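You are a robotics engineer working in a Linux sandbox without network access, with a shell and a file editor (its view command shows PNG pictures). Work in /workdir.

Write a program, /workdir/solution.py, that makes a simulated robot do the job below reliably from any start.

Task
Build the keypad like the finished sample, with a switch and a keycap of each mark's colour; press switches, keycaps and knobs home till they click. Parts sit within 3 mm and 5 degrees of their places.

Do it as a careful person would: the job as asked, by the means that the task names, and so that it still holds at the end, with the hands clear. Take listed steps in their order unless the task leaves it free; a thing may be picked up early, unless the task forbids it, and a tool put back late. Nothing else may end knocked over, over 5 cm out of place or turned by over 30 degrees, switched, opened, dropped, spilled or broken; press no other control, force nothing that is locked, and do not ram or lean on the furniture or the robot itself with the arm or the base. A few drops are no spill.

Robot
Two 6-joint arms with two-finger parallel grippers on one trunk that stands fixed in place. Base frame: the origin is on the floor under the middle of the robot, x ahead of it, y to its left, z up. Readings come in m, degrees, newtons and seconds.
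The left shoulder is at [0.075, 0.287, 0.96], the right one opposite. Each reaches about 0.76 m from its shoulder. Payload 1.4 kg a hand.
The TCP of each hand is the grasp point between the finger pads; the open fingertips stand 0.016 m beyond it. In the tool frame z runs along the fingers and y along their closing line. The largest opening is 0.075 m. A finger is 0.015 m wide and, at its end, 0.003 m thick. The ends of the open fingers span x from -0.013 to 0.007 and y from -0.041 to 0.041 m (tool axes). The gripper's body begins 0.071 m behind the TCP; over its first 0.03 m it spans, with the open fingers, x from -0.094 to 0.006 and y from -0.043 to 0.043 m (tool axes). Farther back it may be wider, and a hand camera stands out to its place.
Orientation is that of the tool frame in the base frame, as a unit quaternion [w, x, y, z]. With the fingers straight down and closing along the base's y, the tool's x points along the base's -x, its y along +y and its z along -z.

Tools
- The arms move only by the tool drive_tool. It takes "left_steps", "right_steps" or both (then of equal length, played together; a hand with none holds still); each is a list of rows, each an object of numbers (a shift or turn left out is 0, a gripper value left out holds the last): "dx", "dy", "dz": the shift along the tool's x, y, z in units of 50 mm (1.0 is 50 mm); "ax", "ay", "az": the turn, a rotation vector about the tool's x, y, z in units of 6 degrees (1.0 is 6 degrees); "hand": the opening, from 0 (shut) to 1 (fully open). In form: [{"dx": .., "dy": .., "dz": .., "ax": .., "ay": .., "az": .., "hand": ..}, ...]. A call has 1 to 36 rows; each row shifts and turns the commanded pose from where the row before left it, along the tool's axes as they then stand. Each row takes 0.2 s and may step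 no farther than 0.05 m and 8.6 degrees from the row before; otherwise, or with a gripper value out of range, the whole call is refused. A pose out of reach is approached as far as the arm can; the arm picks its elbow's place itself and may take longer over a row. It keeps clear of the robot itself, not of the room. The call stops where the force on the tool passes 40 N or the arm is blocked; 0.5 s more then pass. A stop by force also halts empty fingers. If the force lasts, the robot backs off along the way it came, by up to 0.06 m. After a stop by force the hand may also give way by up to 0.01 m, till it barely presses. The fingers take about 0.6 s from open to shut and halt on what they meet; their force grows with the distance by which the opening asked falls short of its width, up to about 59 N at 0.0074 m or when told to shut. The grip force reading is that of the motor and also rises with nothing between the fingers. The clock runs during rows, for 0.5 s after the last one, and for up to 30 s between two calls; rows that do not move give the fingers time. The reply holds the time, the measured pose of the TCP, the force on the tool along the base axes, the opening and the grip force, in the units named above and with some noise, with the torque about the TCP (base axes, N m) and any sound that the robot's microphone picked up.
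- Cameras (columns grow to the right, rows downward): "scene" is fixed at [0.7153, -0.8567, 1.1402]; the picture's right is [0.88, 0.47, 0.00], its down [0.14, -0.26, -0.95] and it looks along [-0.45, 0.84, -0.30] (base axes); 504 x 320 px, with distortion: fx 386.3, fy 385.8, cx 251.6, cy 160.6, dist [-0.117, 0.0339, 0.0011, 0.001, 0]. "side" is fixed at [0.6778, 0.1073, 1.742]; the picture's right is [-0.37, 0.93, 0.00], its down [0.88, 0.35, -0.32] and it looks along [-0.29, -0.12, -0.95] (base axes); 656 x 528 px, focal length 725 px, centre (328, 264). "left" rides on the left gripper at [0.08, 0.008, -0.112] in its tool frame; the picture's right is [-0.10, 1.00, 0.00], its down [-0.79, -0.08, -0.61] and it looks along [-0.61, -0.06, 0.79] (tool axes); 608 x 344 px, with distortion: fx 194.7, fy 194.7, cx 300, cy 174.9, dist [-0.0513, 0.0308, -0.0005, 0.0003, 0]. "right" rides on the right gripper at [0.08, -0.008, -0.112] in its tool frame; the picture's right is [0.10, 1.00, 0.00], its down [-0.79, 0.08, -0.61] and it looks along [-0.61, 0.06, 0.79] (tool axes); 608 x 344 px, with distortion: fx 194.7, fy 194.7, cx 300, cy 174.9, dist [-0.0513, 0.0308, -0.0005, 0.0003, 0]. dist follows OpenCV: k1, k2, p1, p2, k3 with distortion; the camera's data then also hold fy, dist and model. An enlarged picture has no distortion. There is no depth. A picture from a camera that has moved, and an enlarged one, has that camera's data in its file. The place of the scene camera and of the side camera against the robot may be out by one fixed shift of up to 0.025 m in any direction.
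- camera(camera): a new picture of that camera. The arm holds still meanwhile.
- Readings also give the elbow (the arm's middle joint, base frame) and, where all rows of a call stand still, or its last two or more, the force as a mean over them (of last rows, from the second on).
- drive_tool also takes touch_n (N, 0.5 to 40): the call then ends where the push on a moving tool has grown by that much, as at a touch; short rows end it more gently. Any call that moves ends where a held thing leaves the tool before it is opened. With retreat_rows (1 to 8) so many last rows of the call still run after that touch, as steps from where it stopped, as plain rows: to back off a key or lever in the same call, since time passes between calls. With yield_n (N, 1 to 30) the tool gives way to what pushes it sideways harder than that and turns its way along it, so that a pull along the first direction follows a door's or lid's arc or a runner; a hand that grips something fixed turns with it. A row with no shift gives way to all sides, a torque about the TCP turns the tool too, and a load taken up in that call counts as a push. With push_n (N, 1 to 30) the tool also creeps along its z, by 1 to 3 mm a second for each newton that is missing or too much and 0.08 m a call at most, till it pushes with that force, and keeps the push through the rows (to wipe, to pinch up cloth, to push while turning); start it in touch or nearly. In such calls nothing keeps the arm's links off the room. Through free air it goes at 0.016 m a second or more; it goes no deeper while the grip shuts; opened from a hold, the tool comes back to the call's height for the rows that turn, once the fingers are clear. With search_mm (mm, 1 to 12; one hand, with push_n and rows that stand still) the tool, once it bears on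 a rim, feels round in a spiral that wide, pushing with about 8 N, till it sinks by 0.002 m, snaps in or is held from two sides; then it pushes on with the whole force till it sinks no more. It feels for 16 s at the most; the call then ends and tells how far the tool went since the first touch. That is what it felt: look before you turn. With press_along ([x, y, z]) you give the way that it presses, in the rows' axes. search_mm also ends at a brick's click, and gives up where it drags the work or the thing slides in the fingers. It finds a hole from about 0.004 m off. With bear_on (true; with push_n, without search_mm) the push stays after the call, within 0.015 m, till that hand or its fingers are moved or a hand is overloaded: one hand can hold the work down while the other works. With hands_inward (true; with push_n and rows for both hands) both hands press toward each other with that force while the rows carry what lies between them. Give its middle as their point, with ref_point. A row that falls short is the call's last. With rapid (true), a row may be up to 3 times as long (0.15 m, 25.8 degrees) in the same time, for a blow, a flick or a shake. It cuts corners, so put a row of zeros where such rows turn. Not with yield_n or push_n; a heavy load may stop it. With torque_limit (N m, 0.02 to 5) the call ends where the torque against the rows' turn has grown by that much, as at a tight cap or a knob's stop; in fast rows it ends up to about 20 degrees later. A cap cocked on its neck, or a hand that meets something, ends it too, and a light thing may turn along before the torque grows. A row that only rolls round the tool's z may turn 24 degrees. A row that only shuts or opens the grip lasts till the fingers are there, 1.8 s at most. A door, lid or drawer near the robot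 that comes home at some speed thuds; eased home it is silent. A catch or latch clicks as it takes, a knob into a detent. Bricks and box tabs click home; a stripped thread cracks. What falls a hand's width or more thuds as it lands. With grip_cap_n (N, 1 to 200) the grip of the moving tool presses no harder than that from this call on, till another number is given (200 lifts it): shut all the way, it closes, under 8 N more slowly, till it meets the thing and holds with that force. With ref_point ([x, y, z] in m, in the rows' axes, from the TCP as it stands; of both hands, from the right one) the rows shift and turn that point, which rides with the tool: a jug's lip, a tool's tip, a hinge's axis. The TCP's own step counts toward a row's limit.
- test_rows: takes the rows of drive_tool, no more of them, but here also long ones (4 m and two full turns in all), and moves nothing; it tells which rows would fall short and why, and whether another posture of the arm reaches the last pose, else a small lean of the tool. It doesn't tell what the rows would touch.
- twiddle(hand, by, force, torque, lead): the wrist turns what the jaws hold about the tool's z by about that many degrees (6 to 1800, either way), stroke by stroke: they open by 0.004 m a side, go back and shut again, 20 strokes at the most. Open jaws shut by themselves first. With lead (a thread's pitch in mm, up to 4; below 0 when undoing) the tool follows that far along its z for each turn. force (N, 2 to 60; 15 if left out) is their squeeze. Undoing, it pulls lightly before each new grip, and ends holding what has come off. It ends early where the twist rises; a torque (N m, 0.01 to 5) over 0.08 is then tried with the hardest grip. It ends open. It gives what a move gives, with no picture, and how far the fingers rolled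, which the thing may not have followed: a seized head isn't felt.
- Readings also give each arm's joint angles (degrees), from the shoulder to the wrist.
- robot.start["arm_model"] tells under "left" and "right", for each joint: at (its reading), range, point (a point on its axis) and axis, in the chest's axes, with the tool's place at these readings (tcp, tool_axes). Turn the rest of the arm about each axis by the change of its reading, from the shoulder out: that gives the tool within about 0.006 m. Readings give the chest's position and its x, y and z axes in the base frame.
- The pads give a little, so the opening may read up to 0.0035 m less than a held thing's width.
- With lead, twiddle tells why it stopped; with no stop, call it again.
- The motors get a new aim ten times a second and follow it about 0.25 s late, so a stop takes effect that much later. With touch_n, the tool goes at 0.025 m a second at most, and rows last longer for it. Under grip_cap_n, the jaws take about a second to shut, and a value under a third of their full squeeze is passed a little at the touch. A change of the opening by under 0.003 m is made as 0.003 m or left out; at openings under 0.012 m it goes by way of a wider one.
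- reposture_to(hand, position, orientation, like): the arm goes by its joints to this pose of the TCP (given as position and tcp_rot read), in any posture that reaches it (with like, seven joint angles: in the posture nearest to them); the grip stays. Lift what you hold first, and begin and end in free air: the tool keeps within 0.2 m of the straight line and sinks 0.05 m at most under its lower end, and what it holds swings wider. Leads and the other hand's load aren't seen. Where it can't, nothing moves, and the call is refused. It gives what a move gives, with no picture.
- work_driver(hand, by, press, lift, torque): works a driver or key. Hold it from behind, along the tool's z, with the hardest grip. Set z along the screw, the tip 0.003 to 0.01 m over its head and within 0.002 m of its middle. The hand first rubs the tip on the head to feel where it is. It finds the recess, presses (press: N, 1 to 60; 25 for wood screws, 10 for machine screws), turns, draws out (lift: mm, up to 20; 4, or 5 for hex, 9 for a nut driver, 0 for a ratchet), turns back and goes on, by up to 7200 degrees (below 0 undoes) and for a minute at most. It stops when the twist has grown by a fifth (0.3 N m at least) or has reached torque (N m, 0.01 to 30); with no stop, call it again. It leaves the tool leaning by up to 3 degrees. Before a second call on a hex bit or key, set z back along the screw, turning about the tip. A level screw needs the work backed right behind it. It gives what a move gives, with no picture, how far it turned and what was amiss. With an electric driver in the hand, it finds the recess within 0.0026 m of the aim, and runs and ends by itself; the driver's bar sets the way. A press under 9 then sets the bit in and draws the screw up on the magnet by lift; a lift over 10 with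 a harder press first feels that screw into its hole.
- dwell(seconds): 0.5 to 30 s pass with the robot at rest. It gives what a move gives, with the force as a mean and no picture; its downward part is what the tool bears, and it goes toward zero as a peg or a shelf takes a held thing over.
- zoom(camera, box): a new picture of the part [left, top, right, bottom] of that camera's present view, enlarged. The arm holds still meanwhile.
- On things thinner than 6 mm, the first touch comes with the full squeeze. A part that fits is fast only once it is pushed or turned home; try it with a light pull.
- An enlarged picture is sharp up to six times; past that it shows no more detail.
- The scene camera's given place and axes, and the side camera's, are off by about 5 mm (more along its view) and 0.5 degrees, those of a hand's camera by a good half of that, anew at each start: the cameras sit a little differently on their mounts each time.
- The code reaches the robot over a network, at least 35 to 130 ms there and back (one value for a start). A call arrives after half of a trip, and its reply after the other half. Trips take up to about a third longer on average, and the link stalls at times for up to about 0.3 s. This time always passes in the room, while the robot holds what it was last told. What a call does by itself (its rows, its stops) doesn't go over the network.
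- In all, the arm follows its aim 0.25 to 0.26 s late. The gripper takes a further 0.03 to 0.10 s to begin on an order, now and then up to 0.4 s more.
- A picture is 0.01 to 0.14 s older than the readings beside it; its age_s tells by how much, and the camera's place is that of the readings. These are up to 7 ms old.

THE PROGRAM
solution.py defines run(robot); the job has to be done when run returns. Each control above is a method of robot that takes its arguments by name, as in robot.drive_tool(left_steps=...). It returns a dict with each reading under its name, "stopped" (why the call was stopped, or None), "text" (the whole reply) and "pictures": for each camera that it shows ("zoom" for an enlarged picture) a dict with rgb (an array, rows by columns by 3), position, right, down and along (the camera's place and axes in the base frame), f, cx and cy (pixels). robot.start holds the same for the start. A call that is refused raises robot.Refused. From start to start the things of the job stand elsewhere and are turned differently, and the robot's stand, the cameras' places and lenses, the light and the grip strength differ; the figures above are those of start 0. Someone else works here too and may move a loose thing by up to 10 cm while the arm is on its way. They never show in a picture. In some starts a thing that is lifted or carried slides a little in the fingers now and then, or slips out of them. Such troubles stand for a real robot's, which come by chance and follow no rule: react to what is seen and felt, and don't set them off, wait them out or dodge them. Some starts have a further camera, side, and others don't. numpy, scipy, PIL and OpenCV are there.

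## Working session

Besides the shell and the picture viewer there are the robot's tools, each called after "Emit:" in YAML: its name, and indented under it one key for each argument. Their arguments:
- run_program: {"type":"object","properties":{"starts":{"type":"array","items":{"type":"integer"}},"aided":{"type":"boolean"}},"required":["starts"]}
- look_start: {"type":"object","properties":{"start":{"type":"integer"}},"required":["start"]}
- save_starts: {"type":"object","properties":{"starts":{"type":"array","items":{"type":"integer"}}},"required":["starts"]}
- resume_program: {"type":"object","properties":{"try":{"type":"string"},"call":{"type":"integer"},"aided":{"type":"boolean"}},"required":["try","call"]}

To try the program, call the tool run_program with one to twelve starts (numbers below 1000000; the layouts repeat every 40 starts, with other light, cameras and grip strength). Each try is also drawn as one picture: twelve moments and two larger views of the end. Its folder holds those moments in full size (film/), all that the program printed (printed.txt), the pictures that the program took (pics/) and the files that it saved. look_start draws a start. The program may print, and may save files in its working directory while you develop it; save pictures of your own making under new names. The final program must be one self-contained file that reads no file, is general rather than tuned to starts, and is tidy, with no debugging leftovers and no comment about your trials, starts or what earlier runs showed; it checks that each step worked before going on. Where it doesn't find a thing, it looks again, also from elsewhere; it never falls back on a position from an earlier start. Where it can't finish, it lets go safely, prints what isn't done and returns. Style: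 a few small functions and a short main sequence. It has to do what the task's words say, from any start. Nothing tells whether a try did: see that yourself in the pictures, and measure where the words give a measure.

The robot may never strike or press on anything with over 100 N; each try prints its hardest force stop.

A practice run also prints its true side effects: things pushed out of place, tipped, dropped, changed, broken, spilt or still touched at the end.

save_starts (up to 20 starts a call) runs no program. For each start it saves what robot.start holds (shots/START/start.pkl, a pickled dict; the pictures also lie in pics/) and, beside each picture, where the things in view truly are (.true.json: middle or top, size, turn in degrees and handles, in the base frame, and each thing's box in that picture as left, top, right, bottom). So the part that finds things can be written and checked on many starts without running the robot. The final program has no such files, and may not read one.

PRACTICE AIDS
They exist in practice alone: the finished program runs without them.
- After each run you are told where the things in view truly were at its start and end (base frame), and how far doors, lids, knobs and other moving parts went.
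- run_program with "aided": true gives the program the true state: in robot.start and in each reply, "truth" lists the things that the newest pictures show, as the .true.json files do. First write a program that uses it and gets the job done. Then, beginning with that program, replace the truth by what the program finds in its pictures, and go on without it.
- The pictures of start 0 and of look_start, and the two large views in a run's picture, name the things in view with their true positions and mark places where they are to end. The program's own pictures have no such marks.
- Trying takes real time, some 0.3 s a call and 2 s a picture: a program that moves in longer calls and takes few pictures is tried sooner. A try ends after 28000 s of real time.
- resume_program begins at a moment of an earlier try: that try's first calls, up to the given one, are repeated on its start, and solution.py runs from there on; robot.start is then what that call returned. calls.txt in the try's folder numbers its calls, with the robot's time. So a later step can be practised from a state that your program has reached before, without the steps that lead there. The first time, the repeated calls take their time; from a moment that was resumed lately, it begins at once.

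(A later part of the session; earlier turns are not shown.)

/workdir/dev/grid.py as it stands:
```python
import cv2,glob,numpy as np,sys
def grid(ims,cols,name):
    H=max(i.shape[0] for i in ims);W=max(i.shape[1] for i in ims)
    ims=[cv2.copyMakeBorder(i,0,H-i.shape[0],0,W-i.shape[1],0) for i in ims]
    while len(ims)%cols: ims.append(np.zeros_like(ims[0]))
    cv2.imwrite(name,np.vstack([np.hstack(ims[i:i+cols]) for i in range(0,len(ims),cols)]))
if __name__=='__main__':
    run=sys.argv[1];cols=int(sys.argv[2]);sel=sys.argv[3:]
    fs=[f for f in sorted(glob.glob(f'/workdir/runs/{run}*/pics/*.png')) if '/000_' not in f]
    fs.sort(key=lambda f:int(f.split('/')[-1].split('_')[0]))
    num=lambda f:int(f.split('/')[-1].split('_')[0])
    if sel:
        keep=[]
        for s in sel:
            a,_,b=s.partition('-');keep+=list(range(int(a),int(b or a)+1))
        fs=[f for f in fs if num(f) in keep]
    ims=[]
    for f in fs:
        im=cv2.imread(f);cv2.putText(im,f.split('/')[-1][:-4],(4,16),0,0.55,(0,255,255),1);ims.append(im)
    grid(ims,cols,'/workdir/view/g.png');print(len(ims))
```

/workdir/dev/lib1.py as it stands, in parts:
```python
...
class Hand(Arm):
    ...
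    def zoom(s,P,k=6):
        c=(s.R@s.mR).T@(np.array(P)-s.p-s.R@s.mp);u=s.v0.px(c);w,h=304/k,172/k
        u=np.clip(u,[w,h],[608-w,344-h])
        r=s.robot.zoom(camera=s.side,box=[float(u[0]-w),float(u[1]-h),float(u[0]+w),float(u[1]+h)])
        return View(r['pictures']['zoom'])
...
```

Emit:
run_program:
  starts: [12]

```text
start 12: the program ran to its end; ended at 135 s after 151 calls; force stops 0; side effects: none; picture: runs/010_start12/film.png
truly, at the start (base frame, m): keypad case middle [0.52, 0.07, 0.768], turned -90.0 degrees; keypad bezel middle [0.405, 0.07, 0.754], turned -90.0 degrees; green key switch middle [0.455, 0.076, 0.758], turned -64.0 degrees; green keycap middle [0.594, -0.094, 0.755], turned -81.0 degrees; red key switch middle [0.42, 0.402, 0.758], turned -45.0 degrees; red keycap middle [0.569, -0.165, 0.755], turned -166.0 degrees; blue key switch middle [0.458, 0.026, 0.758], turned 21.0 degrees; blue keycap middle [0.499, -0.077, 0.755], turned 17.0 degrees; yellow key switch middle [0.394, 0.266, 0.758], turned -176.0 degrees; yellow keycap middle [0.417, -0.079, 0.755], turned 64.0 degrees; purple key switch middle [0.45, 0.273, 0.758], turned -144.0 degrees; purple keycap middle [0.573, -0.024, 0.755], turned -126.0 degrees; orange key switch middle [0.397, 0.204, 0.758], turned -49.0 degrees; orange keycap middle [0.453, -0.027, 0.755], turned -1.0 degrees; brass knob middle [0.545, -0.075, 0.758], turned -105.0 degrees; brass knob middle [0.413, -0.211, 0.758], turned -152.0 degrees
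truly, at the end (base frame, m): keypad case middle [0.521, 0.07, 0.768], turned -90.0 degrees; keypad bezel middle [0.405, 0.07, 0.754], turned -90.0 degrees; green key switch middle [0.455, 0.076, 0.758], turned -64.0 degrees; green keycap middle [0.594, -0.094, 0.755], turned -81.0 degrees; red key switch middle [0.42, 0.402, 0.758], turned -45.0 degrees; red keycap middle [0.569, -0.165, 0.755], turned -166.0 degrees; blue key switch middle [0.458, 0.026, 0.758], turned 21.0 degrees; blue keycap middle [0.499, -0.077, 0.755], turned 17.0 degrees; yellow key switch middle [0.394, 0.266, 0.758], turned -176.0 degrees; yellow keycap middle [0.417, -0.079, 0.755], turned 64.0 degrees; purple key switch middle [0.45, 0.273, 0.758], turned -144.0 degrees; purple keycap middle [0.573, -0.024, 0.755], turned -126.0 degrees; orange key switch middle [0.553, 0.007, 0.758], turned -90.0 degrees; orange keycap middle [0.544, 0.012, 0.771], turned 0.0 degrees; brass knob middle [0.545, -0.075, 0.758], turned -105.0 degrees; brass knob middle [0.413, -0.211, 0.758], turned -152.0 degrees
3.8 48.2] [-3.92, 2.09, 14.76] []
12 [2.8  6.74 0.6 ] [ 2.  -0.6 -0.3] [ 7.2 -3.7 52.9] [-6.71, 3.94, 16.26] []
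13 [3.02 6.87 0.38] [ 2.1 -0.6 -0.4] [ 7.4 -4.  57.4] [-7.0, 4.08, 17.68] []
14 [3.13 7.29 0.17] [ 2.1 -0.4 -0.6] [ 7.9 -3.7 62.1] [-9.92, 5.59, 19.44] []
15 [3.18 7.33 0.69] [ 2.2 -0.2 -0.7] [ 7.9 -4.  66.8] [-9.23, 5.15, 20.89] []
  held moved [-1.1  1.8 -0.1] [-2.4  0.5 -1.7] (151, 0.78)
lies [ 0.0025  0.0162 -0.0206] [-2.4 -0.1 -0. ] (18, 0.83)
  settle 5 [-0.1  0.2 -0.6] [ 0.3 -0.  -0.1]
part [-2.  -2.6  0.1] [ 0.4554 -0.0301  0.7544] (162, 0.83)
  settle 3 [0.8 0.5 0.1] [-0.2 -0.2  0.1]
part [-2.  -2.5  0.2] [ 0.455  -0.0304  0.7548] (167, 0.8)
  settle 5 [-0.  -2.   0.2] [-0.3 -0.  -0.2]
grip 0.0164 51.3
  held moved [ 0.8 -2.  -0.2] [0.6 0.3 0.2] (167, 0.68)
held [-0.3  0.4 -0.3] [ 2.   3.1 18. ]
  settle 2 [ 0.1  0.2 -0.3] [0.1 0.1 0. ]
0.02 (array([-1.03,  0.48, 20.03]), array([0. , 0.2, 0.2]))
  settle 1 [0.1 0.4 0.8] [-0.1 -0.  -0. ]
0.01 (array([ 0.06,  0.31, 10.78]), array([ 0. , -0.2,  0. ]))
  settle 4 [ 0.1  0.  -0.8] [-0.1  0.1  0.2]
0.007 (array([0.18, 0.15, 6.08]), array([-0.1, -0.1,  0.1]))
0 [0.28 0.32 5.94] [-0.1 -0.1  0.1] [ 1.6 -1.1  4.2] [1.27, -1.07, 1.49] []
1 [1.23 1.16 5.82] [ 0.3 -0.3 -0.3] [ 2.2 -2.5  7.3] [0.27, -0.06, 2.41] []
2 [1.53 2.88 5.64] [ 0.6 -0.5 -0.2] [ 3.9 -2.1  9.6] [1.1, -0.81, 3.43] []
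3 [2.65 4.2  5.37] [ 1.  -0.6 -0.2] [ 5.  -3.2 12.3] [0.92, -0.71, 3.78] []
4 [2.96 4.31 5.21] [ 1.1 -0.7 -0.2] [ 5.2 -3.3 14.9] [-0.69, -0.16, 5.23] []
5 [4.84 7.33 5.22] [ 1.9 -1.2 -0.2] [ 8.  -5.2 19.8] [-0.04, -0.19, 4.64] []
6 [6.55 9.56 5.39] [ 2.5 -1.5 -0.2] [10.  -6.5 24.3] [0.0, -0.51, 5.66] []
7 [6.57 9.69 5.05] [ 2.5 -1.5 -0.4] [10.3 -6.4 28.8] [-3.78, 2.2, 8.06] []
8 [ 8.97 14.88  5.05] [ 3.9 -2.  -0.2] [14.9 -9.2 33.6] [-3.74, 2.02, 8.94] []
9 [ 7.55 20.56 -5.22] [ 4.6 -1.8  0.2] [19.4 -9.  28.6] [-1.04, 1.29, 7.48] []
10 [ 7.71 20.71 -5.14] [ 4.6 -1.8  0.2] [19.6 -9.  33.4] [-1.04, 0.91, 7.48] []
11 [ 8.04 20.95 -5.38] [ 4.8 -1.9  0.2] [19.7 -9.1 37.9] [-3.08, 1.49, 9.36] []
12 [ 8.12 21.37 -5.48] [ 4.9 -1.9  0.2] [20.1 -9.3 42.5] [-5.15, 3.03, 11.12] []
13 [ 8.14 21.49 -4.86] [ 4.9 -1.7  0. ] [20.5 -9.4 47.4] [-7.24, 4.2, 12.64] []
14 [ 8.81 22.55 -5.68] [ 5.  -1.8 -0.1] [21.6 -9.8 51.5] [-6.42, 3.82, 14.08] []
15 [ 8.94 23.56 -5.09] [ 5.6 -1.4 -0.1] [22.6 -9.6 56.5] [-6.33, 3.47, 15.54] []
  held moved [-0.3  0.3  1.1] [-1.8  0.9 -0.2] (109, 0.73)
lies [0.0039 0.0026 0.0033] [ 1.2 -1.  -1.2] (2, 1.0)
```

```bash
cd /workdir/dev; d=$(ls -d ../runs/* | tail -1); grep -v settle $d/printed.txt | head -30; python3 - <<E
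import glob,json,cv2
from grid import grid
fs=[f for f in sorted(glob.glob('$d/pics/*zoom.png')) if cv2.imread(f).shape[1]==504]+sorted(glob.glob('$d/fit*held*'))
grid([cv2.imread(f) for f in fs],3,'/workdir/view/g.png')
E
```

```text
part [-1.3 -0.6 42.2] [0.3983 0.2053 0.7517] (195, 0.96)
part [-1.4 -0.6 42.1] [0.3981 0.205  0.7517] (198, 0.97)
grip 0.0143 50.8
  held moved [ 1.3 -2.4  0.2] [ 1.8 -1.2  0.6] (168, 0.8)
held [-1.2 -1.1 -1.4] [ 4.8  1.9 21.6]
0.02 (array([-1.59, -1.51, 14.65]), array([-0.7,  1.8, -1. ]))
0.006 (array([ 1.5 , -0.54,  6.61]), array([ 0.1, -0.2, -0. ]))
0.002 (array([-0.13,  1.56,  0.63]), array([ 0.3, -0.2,  0.4]))
0 [-0.17  1.56  0.65] [ 0.3 -0.2  0.3] [ 2.3 -1.1  2.2] [1.8, -0.86, 1.85] []
1 [0.77 0.87 0.91] [ 0.5 -0.3  0.3] [ 1.5 -2.1  5.5] [4.86, -3.9, 3.27] []
2 [0.   1.05 0.54] [ 0.4 -0.3  0.3] [ 1.7 -1.2  7.8] [1.25, -1.02, 3.95] []
3 [0.   1.23 0.68] [ 0.5 -0.3  0.3] [ 1.8 -1.2 10.6] [0.2, -0.2, 3.97] []
4 [0.03 1.21 0.61] [ 0.5 -0.3  0.3] [ 1.8 -1.4 15.3] [0.71, -0.65, 6.39] []
5 [0.12 1.69 0.56] [ 0.7 -0.3  0.1] [ 2.4 -1.5 19.8] [1.4, -1.59, 8.09] []
6 [1.52 3.9  0.4 ] [ 1.2 -0.5 -0. ] [ 4.5 -2.4 24.4] [-2.19, 0.51, 8.44] []
7 [1.54 4.05 0.53] [ 1.2 -0.5 -0. ] [ 4.5 -2.7 29.3] [-0.91, -0.03, 8.86] []
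8 [1.61 4.49 0.33] [ 1.3 -0.5 -0.1] [ 4.9 -2.7 34. ] [-1.67, 0.33, 11.27] []
9 [2.48 5.84 0.4 ] [ 1.6 -0.7 -0. ] [ 5.9 -3.4 38.6] [-3.46, 2.25, 11.88] []
10 [2.43 5.74 0.51] [ 1.7 -0.6 -0.2] [ 6.3 -3.3 43.3] [-4.94, 2.39, 13.58] []
11 [2.73 6.48 0.61] [ 1.8 -0.6 -0.2] [ 6.9 -3.8 48.2] [-3.92, 2.09, 14.76] []
12 [2.8  6.74 0.6 ] [ 2.  -0.6 -0.3] [ 7.2 -3.7 52.9] [-6.71, 3.94, 16.26] []
13 [3.02 6.87 0.38] [ 2.1 -0.6 -0.4] [ 7.4 -4.  57.4] [-7.0, 4.08, 17.68] []
14 [3.13 7.29 0.17] [ 2.1 -0.4 -0.6] [ 7.9 -3.7 62.1] [-9.92, 5.59, 19.44] []
15 [3.18 7.33 0.69] [ 2.2 -0.2 -0.7] [ 7.9 -4.  66.8] [-9.23, 5.15, 20.89] []
  held moved [-1.1  1.8 -0.1] [-2.4  0.5 -1.7] (151, 0.78)
lies [ 0.0025  0.0162 -0.0206] [-2.4 -0.1 -0. ] (18, 0.83)
part [-2.  -2.6  0.1] [ 0.4554 -0.0301  0.7544] (162, 0.83)
part [-2.  -2.5  0.2] [ 0.455  -0.0304  0.7548] (167, 0.8)
grip 0.0164 51.3
  held moved [ 0.8 -2.  -0.2] [0.6 0.3 0.2] (167, 0.68)
```

View /workdir/view/g.png

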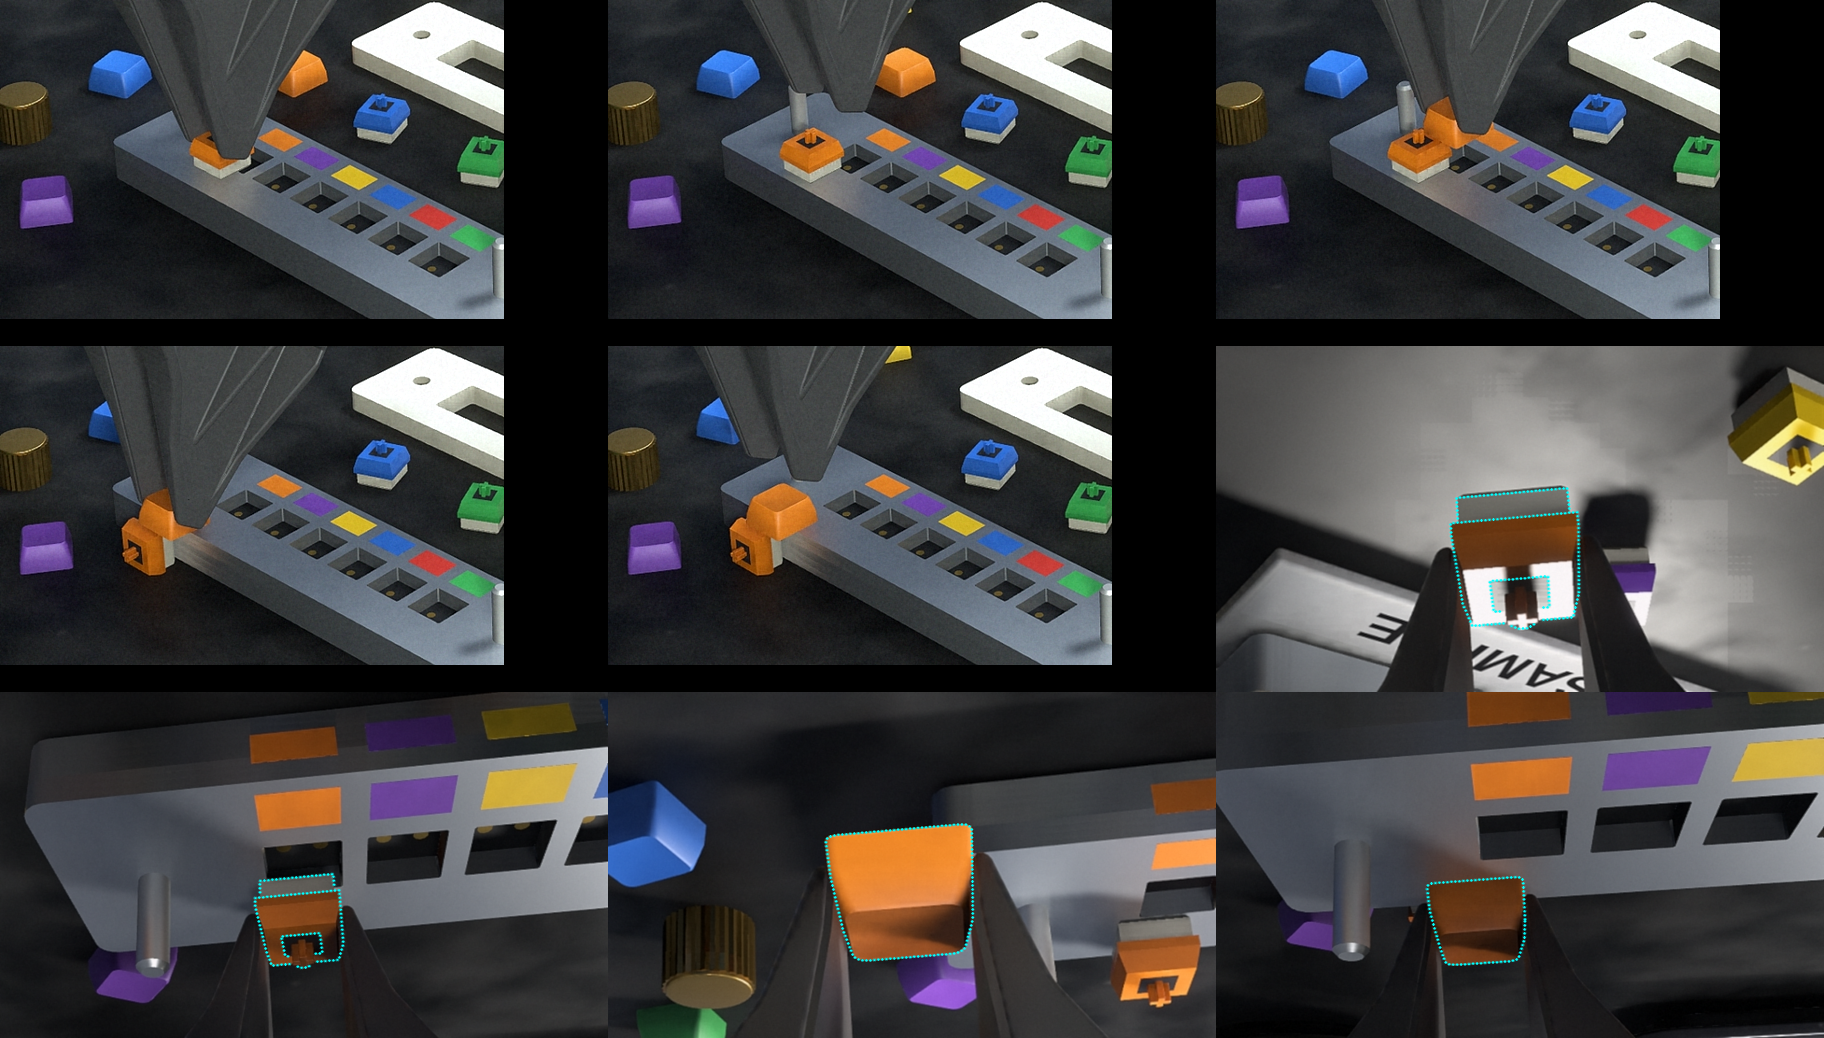

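```bash
cd /workdir; ls; ls dev runs; cat dev/lib0.py
```

```text
dev
pics
runs
shots
solution.py
start0
view
dev:
__pycache__
an1.py
dims.py
e1.py
e2.py
e3.py
e4.py
e5.py
e6.py
fing.py
fing2.py
fit0.py
grid.py
kin.py
lib0.py
lib1.py
reach.py
sheet.py
sheet2.py
show.py
vis0.py

runs:
003_start0
005_start12
006_start12
007_start12
008_start12
009_start12
010_start12
import numpy as np, pickle, cv2
from scipy.spatial.transform import Rotation as Rot
np.set_printoptions(precision=4,suppress=True,linewidth=170)
def rot(v): return Rot.from_rotvec(v).as_matrix()
def logr(R): return Rot.from_matrix(R).as_rotvec()
def tool(head,tilt):
    h,t=np.radians([head,tilt])
    return rot([0,0,h])@rot([0,-t,0])@np.diag([-1.,1,-1])
def ik(side,p,R):
    sg=1 if side=='left' else -1
    w=p-0.1662*R[:,2]-0.044*R[:,0]-np.array([0.06,0.3*sg,0.96])
    az=np.arctan2(w[1],w[0])
    Rl=rot([0,0,-az])@R
    z=Rl[:,2]
    yaw=np.arcsin(np.clip(z[1],-1,1)); pitch=np.arctan2(-z[2],z[0])
    y=(rot([0,pitch,0])@rot([0,0,yaw])).T@Rl[:,1]; roll=np.arctan2(y[2],y[1])
    r=np.hypot(w[0],w[1])-0.02-0.074*np.cos(pitch); h=w[2]+0.074*np.sin(pitch)
    L1=0.264;L2=np.hypot(0.245,0.06);d=np.hypot(r,h)
    if d>L1+L2-1e-6: return None
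    q2=np.pi/2-np.arctan2(h,r)-np.arccos((L1*L1+d*d-L2*L2)/(2*L1*d))
    q3=np.pi-np.arccos((L1*L1+L2*L2-d*d)/(2*L1*L2))+np.arctan2(0.06,0.245)
    return np.array([az,q2,q3,pitch-q2-q3+np.pi/2,yaw,roll])
def fk(side,q):
    sg=1 if side=='left' else -1
    R=rot([0,0,q[0]]);p=np.array([0.06,0.3*sg,0.96])+R@[0.02,0,0]
    R=R@rot([0,q[1],0]);p=p+R@[0,0,0.264]
    R=R@rot([0,q[2]-np.pi/2,0]);p=p+R@[0.245,0,0.06]
    R=R@rot([0,q[3],0]);p=p+R@[0.074,0,0]
    R=R@rot([0,0,q[4]])@rot([q[5],0,0])
    return p+R@[0.1662,0,-0.044],R@np.array([[0,0,1.],[0,1,0],[-1,0,0]])
LOG=[]
class Arm:
    def __init__(s,robot,side):
        s.robot=robot;s.side=side;s.read(robot.start);s.cp,s.cR=s.p.copy(),s.R.copy()
    def read(s,r):
        s.r=r;s.p=np.array(r[s.side+'_position']);w,x,y,z=r[s.side+'_tcp_rot'];s.R=Rot.from_quat([x,y,z,w]).as_matrix()
        s.q=ik(s.side,s.p,s.R);s.F=np.array(r[s.side+'_ft_force']);s.width=r[s.side+'_width']
    def rows(s,poses):
        out=[]
        for p,R in poses:
            d=s.cR.T@(p-s.cp)/0.05;a=np.degrees(logr(s.cR.T@R))/6
            out.append(dict(zip(('dx','dy','dz','ax','ay','az'),map(float,[*d,*a]))));s.cp,s.cR=p.copy(),R.copy()
        return out
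    def drive(s,rows,**kw):
        r=s.robot.drive_tool(**{s.side+'_steps':rows},**kw);s.read(r)
        LOG.append(dict(side=s.side,cp=s.cp.copy(),cR=s.cR.copy(),kw=kw,rows=rows,**{k:v for k,v in r.items() if k!='pictures'}))
        if r['stopped']: print('STOPPED',r['stopped'])
        for k in r:
            if 'reach' in k or 'sound' in k or 'hear' in k: print(k,r[k])
        return r
    def joint(s,p,R):
        q0=ik(s.side,s.cp,s.cR);q1=ik(s.side,np.array(p),R)
        n=int(max(np.linalg.norm(p-s.cp)/0.03,np.linalg.norm(logr(s.cR.T@R))/0.09,np.abs(q1-q0).max()/0.09))+1
        return s.drive(s.rows([fk(s.side,q0+(q1-q0)*(i+1)/n) for i in range(n)]))
    def line(s,p,R=None,step=0.02,hold=0,**kw):
        R=s.cR if R is None else R;p=np.array(p)
        v=logr(s.cR.T@R);n=int(max(np.linalg.norm(p-s.cp)/step,np.linalg.norm(v)/0.09))+1
        return s.drive(s.rows([(s.cp+(p-s.cp)*(i+1)/n,s.cR@rot(v*(i+1)/n)) for i in range(n)])+[{'dx':0}]*hold,**kw)
    def grip(s,w,**kw): return s.drive([{'hand':float(w/0.075)}],**kw)
    def show(s,tag=''):
        print(tag,'err mm',((s.p-s.cp)*1000).round(1),'dq',np.degrees(s.q-ik(s.side,s.cp,s.cR)).round(2),'q',np.degrees(s.q).round(1),'F',s.F,'w',s.width,'t',s.r['time_s'])
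def zoom_at(robot,cam,pic,P,k=6):
    v=np.array([pic['right'],pic['down'],pic['along']])@(np.array(P)-pic['position'])
    u=v[:2]/v[2]*pic['f']+[pic['cx'],pic['cy']];H,W=pic['rgb'].shape[:2]
    w,h=W/k/2,H/k/2
    u=np.clip(u,[w,h],[W-w,H-h])
    return robot.zoom(camera=cam,box=[float(u[0]-w),float(u[1]-h),float(u[0]+w),float(u[1]+h)])['pictures']['zoom']
def save(): pickle.dump(LOG,open('log.pkl','wb'))
```

```bash
cd /workdir; cat dev/fit0.py; cat dev/lib1.py; cat dev/e6.py
```

```text
import numpy as np, cv2
from scipy.spatial.transform import Rotation as Rot
from scipy import ndimage as ni
def rot(v): return Rot.from_rotvec(v).as_matrix()
def logr(R): return Rot.from_matrix(R).as_rotvec()
RGB=dict(orange=(235,130,45),purple=(125,70,185),yellow=(220,190,45),blue=(50,105,200),red=(200,60,55),green=(55,160,80),brass=(140,105,45))
def hue(name):
    c=np.array(RGB[name],float);c-=c.mean();return c/np.linalg.norm(c)
class View:
    def __init__(s,p):
        s.rgb=p['rgb'];s.R=Rot.from_matrix(np.array([p['right'],p['down'],p['along']]).T).as_matrix();s.p=np.array(p['position'],float)
        s.f=p['f'];s.c=np.array([p['cx'],p['cy']])-0.5;s.ch={}
        s.raw=s.rgb.astype(np.float32);s.img=cv2.GaussianBlur(s.raw,(0,0),0.8)
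    def chan(s,name):
        if name not in s.ch:
            v=s.img.mean(2)
            s.ch[name]=np.log(v+12) if name=='pale' else -np.log(v+12) if name=='dark' else (s.img@hue(name).astype(np.float32))/(v+25)
        return s.ch[name]
    def px(s,V): return V[...,:2]/V[...,2:]*s.f+s.c
def ring(hx,hy,z,r=0,c=(0,0),n=4):
    if r==0: return np.array([[c[0]+a*hx,c[1]+b*hy,z] for a,b in((1,1),(-1,1),(-1,-1),(1,-1))])
    out=[]
    for k,(a,b) in enumerate(((1,1),(-1,1),(-1,-1),(1,-1))):
        for t in np.linspace(0,np.pi/2,n)+k*np.pi/2: out.append([c[0]+a*(hx-r)+r*np.cos(t),c[1]+b*(hy-r)+r*np.sin(t),z])
    return np.array(out)
def samples(view,bodies,R,t,step):
    """bodies: (vertices, channel, [indices of bodies that hide it])"""
    U=[view.px(V@R.T+t) for V,_,_ in bodies]
    hulls=[cv2.convexHull(u.astype(np.float32),returnPoints=False)[:,0] for u in U]
    out=[]
    for b,(V,ch,hid) in enumerate(bodies):
        if ch is None: continue
        u=U[b];i=hulls[b];j=np.roll(i,-1);L=np.linalg.norm(u[j]-u[i],axis=1);cum=np.r_[0,np.cumsum(L)]
        at=np.arange(step/2,cum[-1],step);k=np.searchsorted(cum,at)-1;w=(at-cum[k])/L[k]
        x=u[i[k]]*(1-w[:,None])+u[j[k]]*w[:,None];d=(u[j]-u[i])[k]/L[k,None];n=np.c_[d[:,1],-d[:,0]]
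        keep=np.ones(len(x),bool)
        for h in hid:
            poly=U[h][hulls[h]].astype(np.float32)
            keep&=np.array([cv2.pointPolygonTest(poly,(float(a),float(c)),True)<-2 for a,c in x],bool)
        if getattr(view,'mask',None) is not None: keep&=cv2.remap(view.mask,x[:,:1].astype(np.float32),x[:,1:].astype(np.float32),cv2.INTER_NEAREST)[:,0]==0 if len(x) else keep
        out+=[(b,i[k][keep],j[k][keep],w[keep],x[keep],n[keep])]
    return out
def search(view,ch,x,n,r):
    s=np.arange(-r-1,r+2,dtype=np.float32);tn=np.c_[-n[:,1],n[:,0]]
    prof=0
    for o in(-1.5,0,1.5):
        g=(x[:,None]+s[None,:,None]*n[:,None]+o*tn[:,None]).astype(np.float32)
        prof=prof+cv2.remap(view.chan(ch),g[...,0],g[...,1],cv2.INTER_LINEAR,borderValue=np.nan)/3
    g=np.nan_to_num(prof[:,:-2]-prof[:,2:]);k=np.argmax(g[:,1:-1]*np.exp(-0.5*(s[2:-2]/r/0.8)**2),1)+1
    st=g[np.arange(len(x)),k];off=s[1:-1][k]
    q=np.arange(-3.,3.5,0.5)
    for _ in range(2):
        col=0
        for o in(-1.5,0,1.5):
            g=(x[:,None]+(off[:,None]+q)[...,None]*n[:,None]+o*tn[:,None]).astype(np.float32)
            col=col+cv2.remap(view.raw,g[...,0],g[...,1],cv2.INTER_LINEAR)/3
        a=col[:,:2].mean(1);b=col[:,-2:].mean(1);d=a-b
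        if ch in RGB: d=d-0.8*d.mean(1,keepdims=True)
        al=((col-b[:,None])*d[:,None]).sum(2)/np.maximum(((a-b)*d).sum(1),1)[:,None]
        off=off+np.clip((al[:,2:-2].sum(1)-4.5)*0.5,-1.5,1.5)
    return off,st
def measure(view,bodies,R,t,r,step=4):
    M=[]
    for b,i,j,w,x,n in samples(view,bodies,R,t,step):
        if not len(x): continue
        off,st=search(view,bodies[b][1],x,n,r);ok=st>0.06
        M.append((b,i[ok],j[ok],w[ok],(x+off[:,None]*n)[ok],n[ok],np.minimum(st[ok]/0.2,1)))
    return M
def resid(view,bodies,M,R,t):
    out=[]
    for b,i,j,w,e,n,st in M:
        V=bodies[b][0];u=view.px(V@R.T+t);x=u[i]*(1-w[:,None])+u[j]*w[:,None]
        out.append(((x-e)*n).sum(1)*st)
    return np.concatenate(out)
def draw(view,bodies,R,t,k=2,M=None):
    im=cv2.resize(view.rgb[:,:,::-1],None,fx=k,fy=k,interpolation=cv2.INTER_CUBIC)
    for b,i,j,w,x,n in samples(view,bodies,R,t,4):
        for a in x: cv2.circle(im,tuple(int(v) for v in ((a+0.5)*k-0.5)*16),12,(255,255,0),-1,cv2.LINE_AA,4)
    return im
ORDER=['green','red','blue','yellow','purple','orange']
def case(h=14,sock=14.4,mw=14,mh=9,my=16.5,pitch=19.05,px=76,pr=3,fw=14,fh=7,fz=7,ph=35):
    B=[]
    for k,c in enumerate(ORDER):
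        x=(k-2.5)*pitch
        B.append((ring(mw/2,mh/2,h,c=(x,-my)),c,[]));B.append((ring(sock/2,sock/2,h,c=(x,0)),'dark',[]))
        B.append((np.array([[x+a*fw/2,-24,fz+b*fh/2] for a in(-1,1) for b in(-1,1)]),c,[]))
    return [(V/1000,c,hd) for V,c,hd in B]
def switch(col,bw=14,bh=5,fw=15.6,fh=6.5,tw=12,th=11.6,dw=7,sw=4,sh=16,st=1.2):
    stem=np.vstack([ring(a/2,b/2,z) for a,b in((sw,st),(st,sw)) for z in(th,sh)])
    B=[(np.vstack([ring(fw/2,fw/2,bh),ring(fw/2,fw/2,fh),ring(tw/2,tw/2,th)]),col,[2]),
       (np.vstack([ring(bw/2,bw/2,0),ring(bw/2,bw/2,bh)]),'pale',[0]),(stem,col,[4]),(ring(dw/2,dw/2,th),'dark',[2]),(np.vstack([ring(fw/2,fw/2,bh),ring(fw/2,fw/2,fh),ring(tw/2,tw/2,th)]),None,[])]
    return [(V/1000,c,hd) for V,c,hd in B]
def cap(col,bw=18,mw=16.4,tw=13,h=9.5,r0=1.5,r1=2,mh=4.75):
    return [(np.vstack([ring(bw/2,bw/2,0,r0),ring(mw/2,mw/2,mh,(r0+r1)/2),ring(tw/2,tw/2,h,r1)])/1000,col,[])]
def shift(view,bodies,R,t,r):
    """turn about the camera's centre so that the bodies cover their colours"""
    H,W=view.rgb.shape[:2];sc=0
    for V,ch,_ in bodies:
        if ch not in RGB: continue
        m=np.zeros((H+2*r,W+2*r),np.float32)
        cv2.fillConvexPoly(m,cv2.convexHull((view.px(V@R.T+t)+r).astype(np.int32)),1.0)
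        m=m-0.7*cv2.GaussianBlur(m,(0,0),6)
        rgb=view.img-view.img.mean(2,keepdims=True);cs=rgb@hue(ch)/(np.linalg.norm(rgb,axis=2)+1)
        sc=sc+cv2.matchTemplate(m,((view.chan(ch)>0.25)&(cs>0.93)).astype(np.float32),cv2.TM_CCORR)
    y,x=np.unravel_index(np.argmax(sc),sc.shape);d=np.array([r-x,r-y])
    a=t/np.linalg.norm(t);b=np.r_[t[:2]/t[2]+d/view.f,1];b/=np.linalg.norm(b)
    Q=rot(np.cross(a,b));return Q@R,Q@t
def refine(view,bodies,R,t,radii=(10,7,5,3,3),srot=0.05,spos=0.01,step=3):
    R0,t0=R.copy(),t.copy()
    for r in radii:
        M=measure(view,bodies,R,t,r,step)
        for _ in range(3):
            e=resid(view,bodies,M,R,t)
            J=np.array([(resid(view,bodies,M,rot(d[:3])@R,t+d[3:])-e)/1e-5 for d in np.eye(6)*1e-5]).T
            w=1/(1+(e/max(0.3,r/6))**2)/0.8**2
            P=np.diag([srot**-2]*3+[spos**-2]*3);x0=np.r_[logr(R@R0.T),t-t0]
            H=J.T@(J*w[:,None])+P;d=-np.linalg.solve(H,J.T@(w*e)+P@x0)
            R,t=rot(d[:3])@R,t+d[3:]
    return R,t,(len(e),round(float(np.mean(np.abs(e)<0.5)),2))
SW=dict(bw=13.9,bh=4.45,fw=15.6,fh=6.35,tw=13.26,th=10.66,dw=7.2,sw=4.1,sh=14.45)
CAP=dict(bw=18,mw=17.27,tw=14.7,h=9.35,r0=1.4,r1=1.9)
CASE=dict(sock=14.44,mw=14.09,mh=9.09,my=16.45,fw=14.1,fh=6.2,fz=6.9)
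from lib0 import *
from fit0 import *
class Hand(Arm):
    def __init__(s,robot,side):
        super().__init__(robot,side);v=View(robot.start['pictures'][side]);s.v0=v
        s.mR=s.R.T@v.R;s.mp=s.R.T@(v.p-s.p);s.n=0
    def zoom(s,P,k=6):
        c=(s.R@s.mR).T@(np.array(P)-s.p-s.R@s.mp);u=s.v0.px(c);w,h=304/k,172/k
        u=np.clip(u,[w,h],[608-w,344-h])
        r=s.robot.zoom(camera=s.side,box=[float(u[0]-w),float(u[1]-h),float(u[0]+w),float(u[1]+h)])
        return View(r['pictures']['zoom'])
    def fit(s,v,bodies,Rw,pw,tag,sh=130,**kw):
        R,t=v.R.T@Rw,v.R.T@(np.array(pw)-v.p)
        if sh: R,t=shift(v,bodies,R,t,sh)
        R,t,q=refine(v,bodies,R,t,**kw);s.n+=1
        cv2.imwrite(f'fit_{s.side[0]}{s.n:03d}_{tag}.png',draw(v,bodies,R,t,1))
        return v.R@R,v.R@t+v.p,q
    def settle(s,p,R,tol=0.0004,n=6,**kw):
        p=np.array(p)
        for i in range(n):
            e=p-s.p;w=logr(R@s.R.T)
            if np.linalg.norm(e)<tol and np.linalg.norm(w)<0.008: break
            s.line(s.cp+e,rot(w)@s.cR,**kw)
        print('  settle',i,((s.p-p)*1000).round(1),np.degrees(logr(s.R@R.T)).round(1))
def yawR(y): return rot([0,0,np.radians(y)])
def deg(R): return np.degrees(logr(R)).round(1)
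def finger(w,sg):
    P=[(7,15,3),(6,16,2.7),(-4,16,2.7),(-5.5,15,3),(7,-7,6.6),(-28,-7,6.6),(7,-30,17),(-50,-30,17)]
    return np.array([[x,sg*(w*500+k*t),z] for x,z,t in P for k in(0,1)])/1000
def mask(a,v,extra=(),k=13):
    m=np.zeros(v.rgb.shape[:2],np.uint8)
    for V in [(finger(a.width,sg)+a.off)@a.R.T+a.p for sg in(-1,1)]+list(extra):
        cv2.fillConvexPoly(m,cv2.convexHull(v.px((V-v.p)@v.R).astype(np.int32)),1)
    v.mask=cv2.dilate(m,np.ones((k,k),np.uint8))
def pick(a,B,pw,yaw,tilt,tip,op=0.03,xo=0.0,cap=None):
    """tip: height of the fingers' lowest corner over the part's foot"""
    Rw=yawR(yaw);pw=np.array(pw);G=tool(0,tilt);th=np.radians(tilt)
    low=np.array([0.0062,0,0.0156])+a.off;back=0.005*np.cos(th)**4+xo
    goal=lambda h:(pw+Rw@(np.array([-back,0,tip+h])-G@low),Rw@G)
    a.joint(goal(0.06)[0],goal(0)[1]);a.grip(op)
    for h in(0.025,0.012,0):
        a.settle(*goal(h),tol=0.001 if h else 0.0005)
        if h: v=a.zoom(pw+[0,0,0.008]);Rw,pw,q=a.fit(v,B,Rw,pw,'part');print('part',deg(Rw),pw,q)
    a.grip(0,**({'grip_cap_n':cap} if cap else {}));print('grip',a.width,a.r[a.side+'_grasp_force'])
    a.B=B;a.Rh,a.ph=a.R.T@Rw,a.R.T@(pw-a.p)
    a.line(a.cp+[0,0,0.05]);held(a);print('held',deg(G@a.Rh),(a.ph*1000).round(1))
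def held(a,v=None,**kw):
    v=v or a.zoom(a.p+a.R@a.ph);v.mask=None
    Rw,pw,q=a.fit(v,a.B,a.R@a.Rh,a.p+a.R@a.ph,'held',**{'sh':40,**kw})
    Rh,ph=a.R.T@Rw,a.R.T@(pw-a.p);print('  held moved',((ph-a.ph)*1000).round(1),deg(Rh@a.Rh.T),q);a.Rh,a.ph=Rh,ph
def seecase(a,C,at,k=4,holding=True,B=None):
    v=a.zoom(C[1]+C[0]@at,k)
    mask(a,v,[np.vstack([b[0] for b in a.B])@(a.R@a.Rh).T+a.p+a.R@a.ph] if holding else [])
    Rw,pw,q=a.fit(v,B or case(**CASE),*C,'case',sh=60);C[:]=Rw,pw
    return v,q
def rel(a,C,at,yaw):
    return ((C[0].T@(a.p+a.R@a.ph-C[1])-at)*1000).round(2),deg(C[0].T@a.R@a.Rh@yawR(-yaw))
def place_goal(a,C,at,yaw):
    R=C[0]@yawR(yaw)@a.Rh.T;return C[1]+C[0]@at-R@a.ph,R
def sound(r): return [l for l in r['text'].split('\n') if not l.startswith(('left_','right_','chest','time_s')) and 'joints allow' not in l]

def push(a,n,rows=10,**kw):
    r=a.drive([{'dx':0}]*rows,push_n=n,press_along=[float(x) for x in a.cR.T@[0,0,-1]],**kw)
    print('push',n,a.p,((a.p-a.cp)*1000).round(1),r.get(a.side+'_mean force'),sound(r))
import sys; sys.path.insert(0,'/workdir/dev')
from lib1 import *
up=np.array([0,0,1.])
def approach(a,C,at,yaw,hs=(0.02,0.006,0.002)):
    a.line(a.cp+[0,0,0.02])
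    a.joint(*place_goal(a,C,at+0.04*up,yaw))
    for h in hs:
        a.settle(*place_goal(a,C,at+h*up,yaw),tol=0.001 if h>0.005 else 0.0005,hold=2)
        v,q=seecase(a,C,at);print(h,rel(a,C,at,yaw))
def run(robot):
    a=Hand(robot,'left');P=robot.start['pictures'];a.off=np.array([-0.0029,0.0035,-0.0003])
    pick(a,switch('orange',**SW),[0.397,0.204,0.75],41,25,0.0055)
    C=[yawR(-90),np.array([0.52,0.07,0.75])];at=np.array([2.5*0.01905,0,0.014])
    approach(a,C,at,90)
    for i in range(16):
        a.line(a.cp-[0,0,0.003 if i<4 else 0.005],hold=2);v,q=seecase(a,C,at)
        print(i,*rel(a,C,at,90),((a.p-a.cp)*1000).round(1),a.r.get('left_mean force'),sound(a.r))
        if any('click' in l for l in sound(a.r)): break
    held(a,v,sh=0)
    zoom_at(robot,'scene',P['scene'],[0.52,0.03,0.77],6)
    a.line(a.p+[0,0,-0.002],step=0.01);a.grip(0.019);a.line(a.cp+[0,0,0.03])
    zoom_at(robot,'scene',P['scene'],[0.52,0.03,0.77],6)
    v,q=seecase(a,C,at,holding=False);Rw,pw,q=a.fit(v,a.B,C[0]@yawR(90),C[1]+C[0]@(at-0.004*up),'sw',sh=0);print('lies',C[0].T@(pw-C[1])-at,deg(C[0].T@Rw@yawR(-90)),q)
    a.line(a.cp+[0,0,0.03])
    pick(a,cap('orange',**CAP),[0.453,-0.027,0.75],-1,28,0.002)
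    at=at+up*0.0062
    approach(a,C,at,90,(0.02,0.01,0.007))
    zoom_at(robot,'scene',P['scene'],[0.52,0.03,0.77],6)
    for i in range(16):
        a.line(a.cp-[0,0,0.003 if i<5 else 0.005],hold=2);v,q=seecase(a,C,at)
        print(i,*rel(a,C,at,90),((a.p-a.cp)*1000).round(1),a.r.get('left_mean force'),sound(a.r))
        if any('click' in l for l in sound(a.r)): break
    held(a,v,sh=0)
    zoom_at(robot,'scene',P['scene'],[0.52,0.03,0.77],6)
    a.line(a.p+[0,0,-0.002],step=0.01);a.grip(0.022);a.line(a.cp+[0,0,0.03])
    zoom_at(robot,'scene',P['scene'],[0.52,0.03,0.77],6)
    v,q=seecase(a,C,at,holding=False);Rw,pw,q=a.fit(v,a.B,C[0]@yawR(90),C[1]+C[0]@(at),'cap',sh=20);print('lies',C[0].T@(pw-C[1])-at,deg(C[0].T@Rw@yawR(-90)),q)
    save()
```

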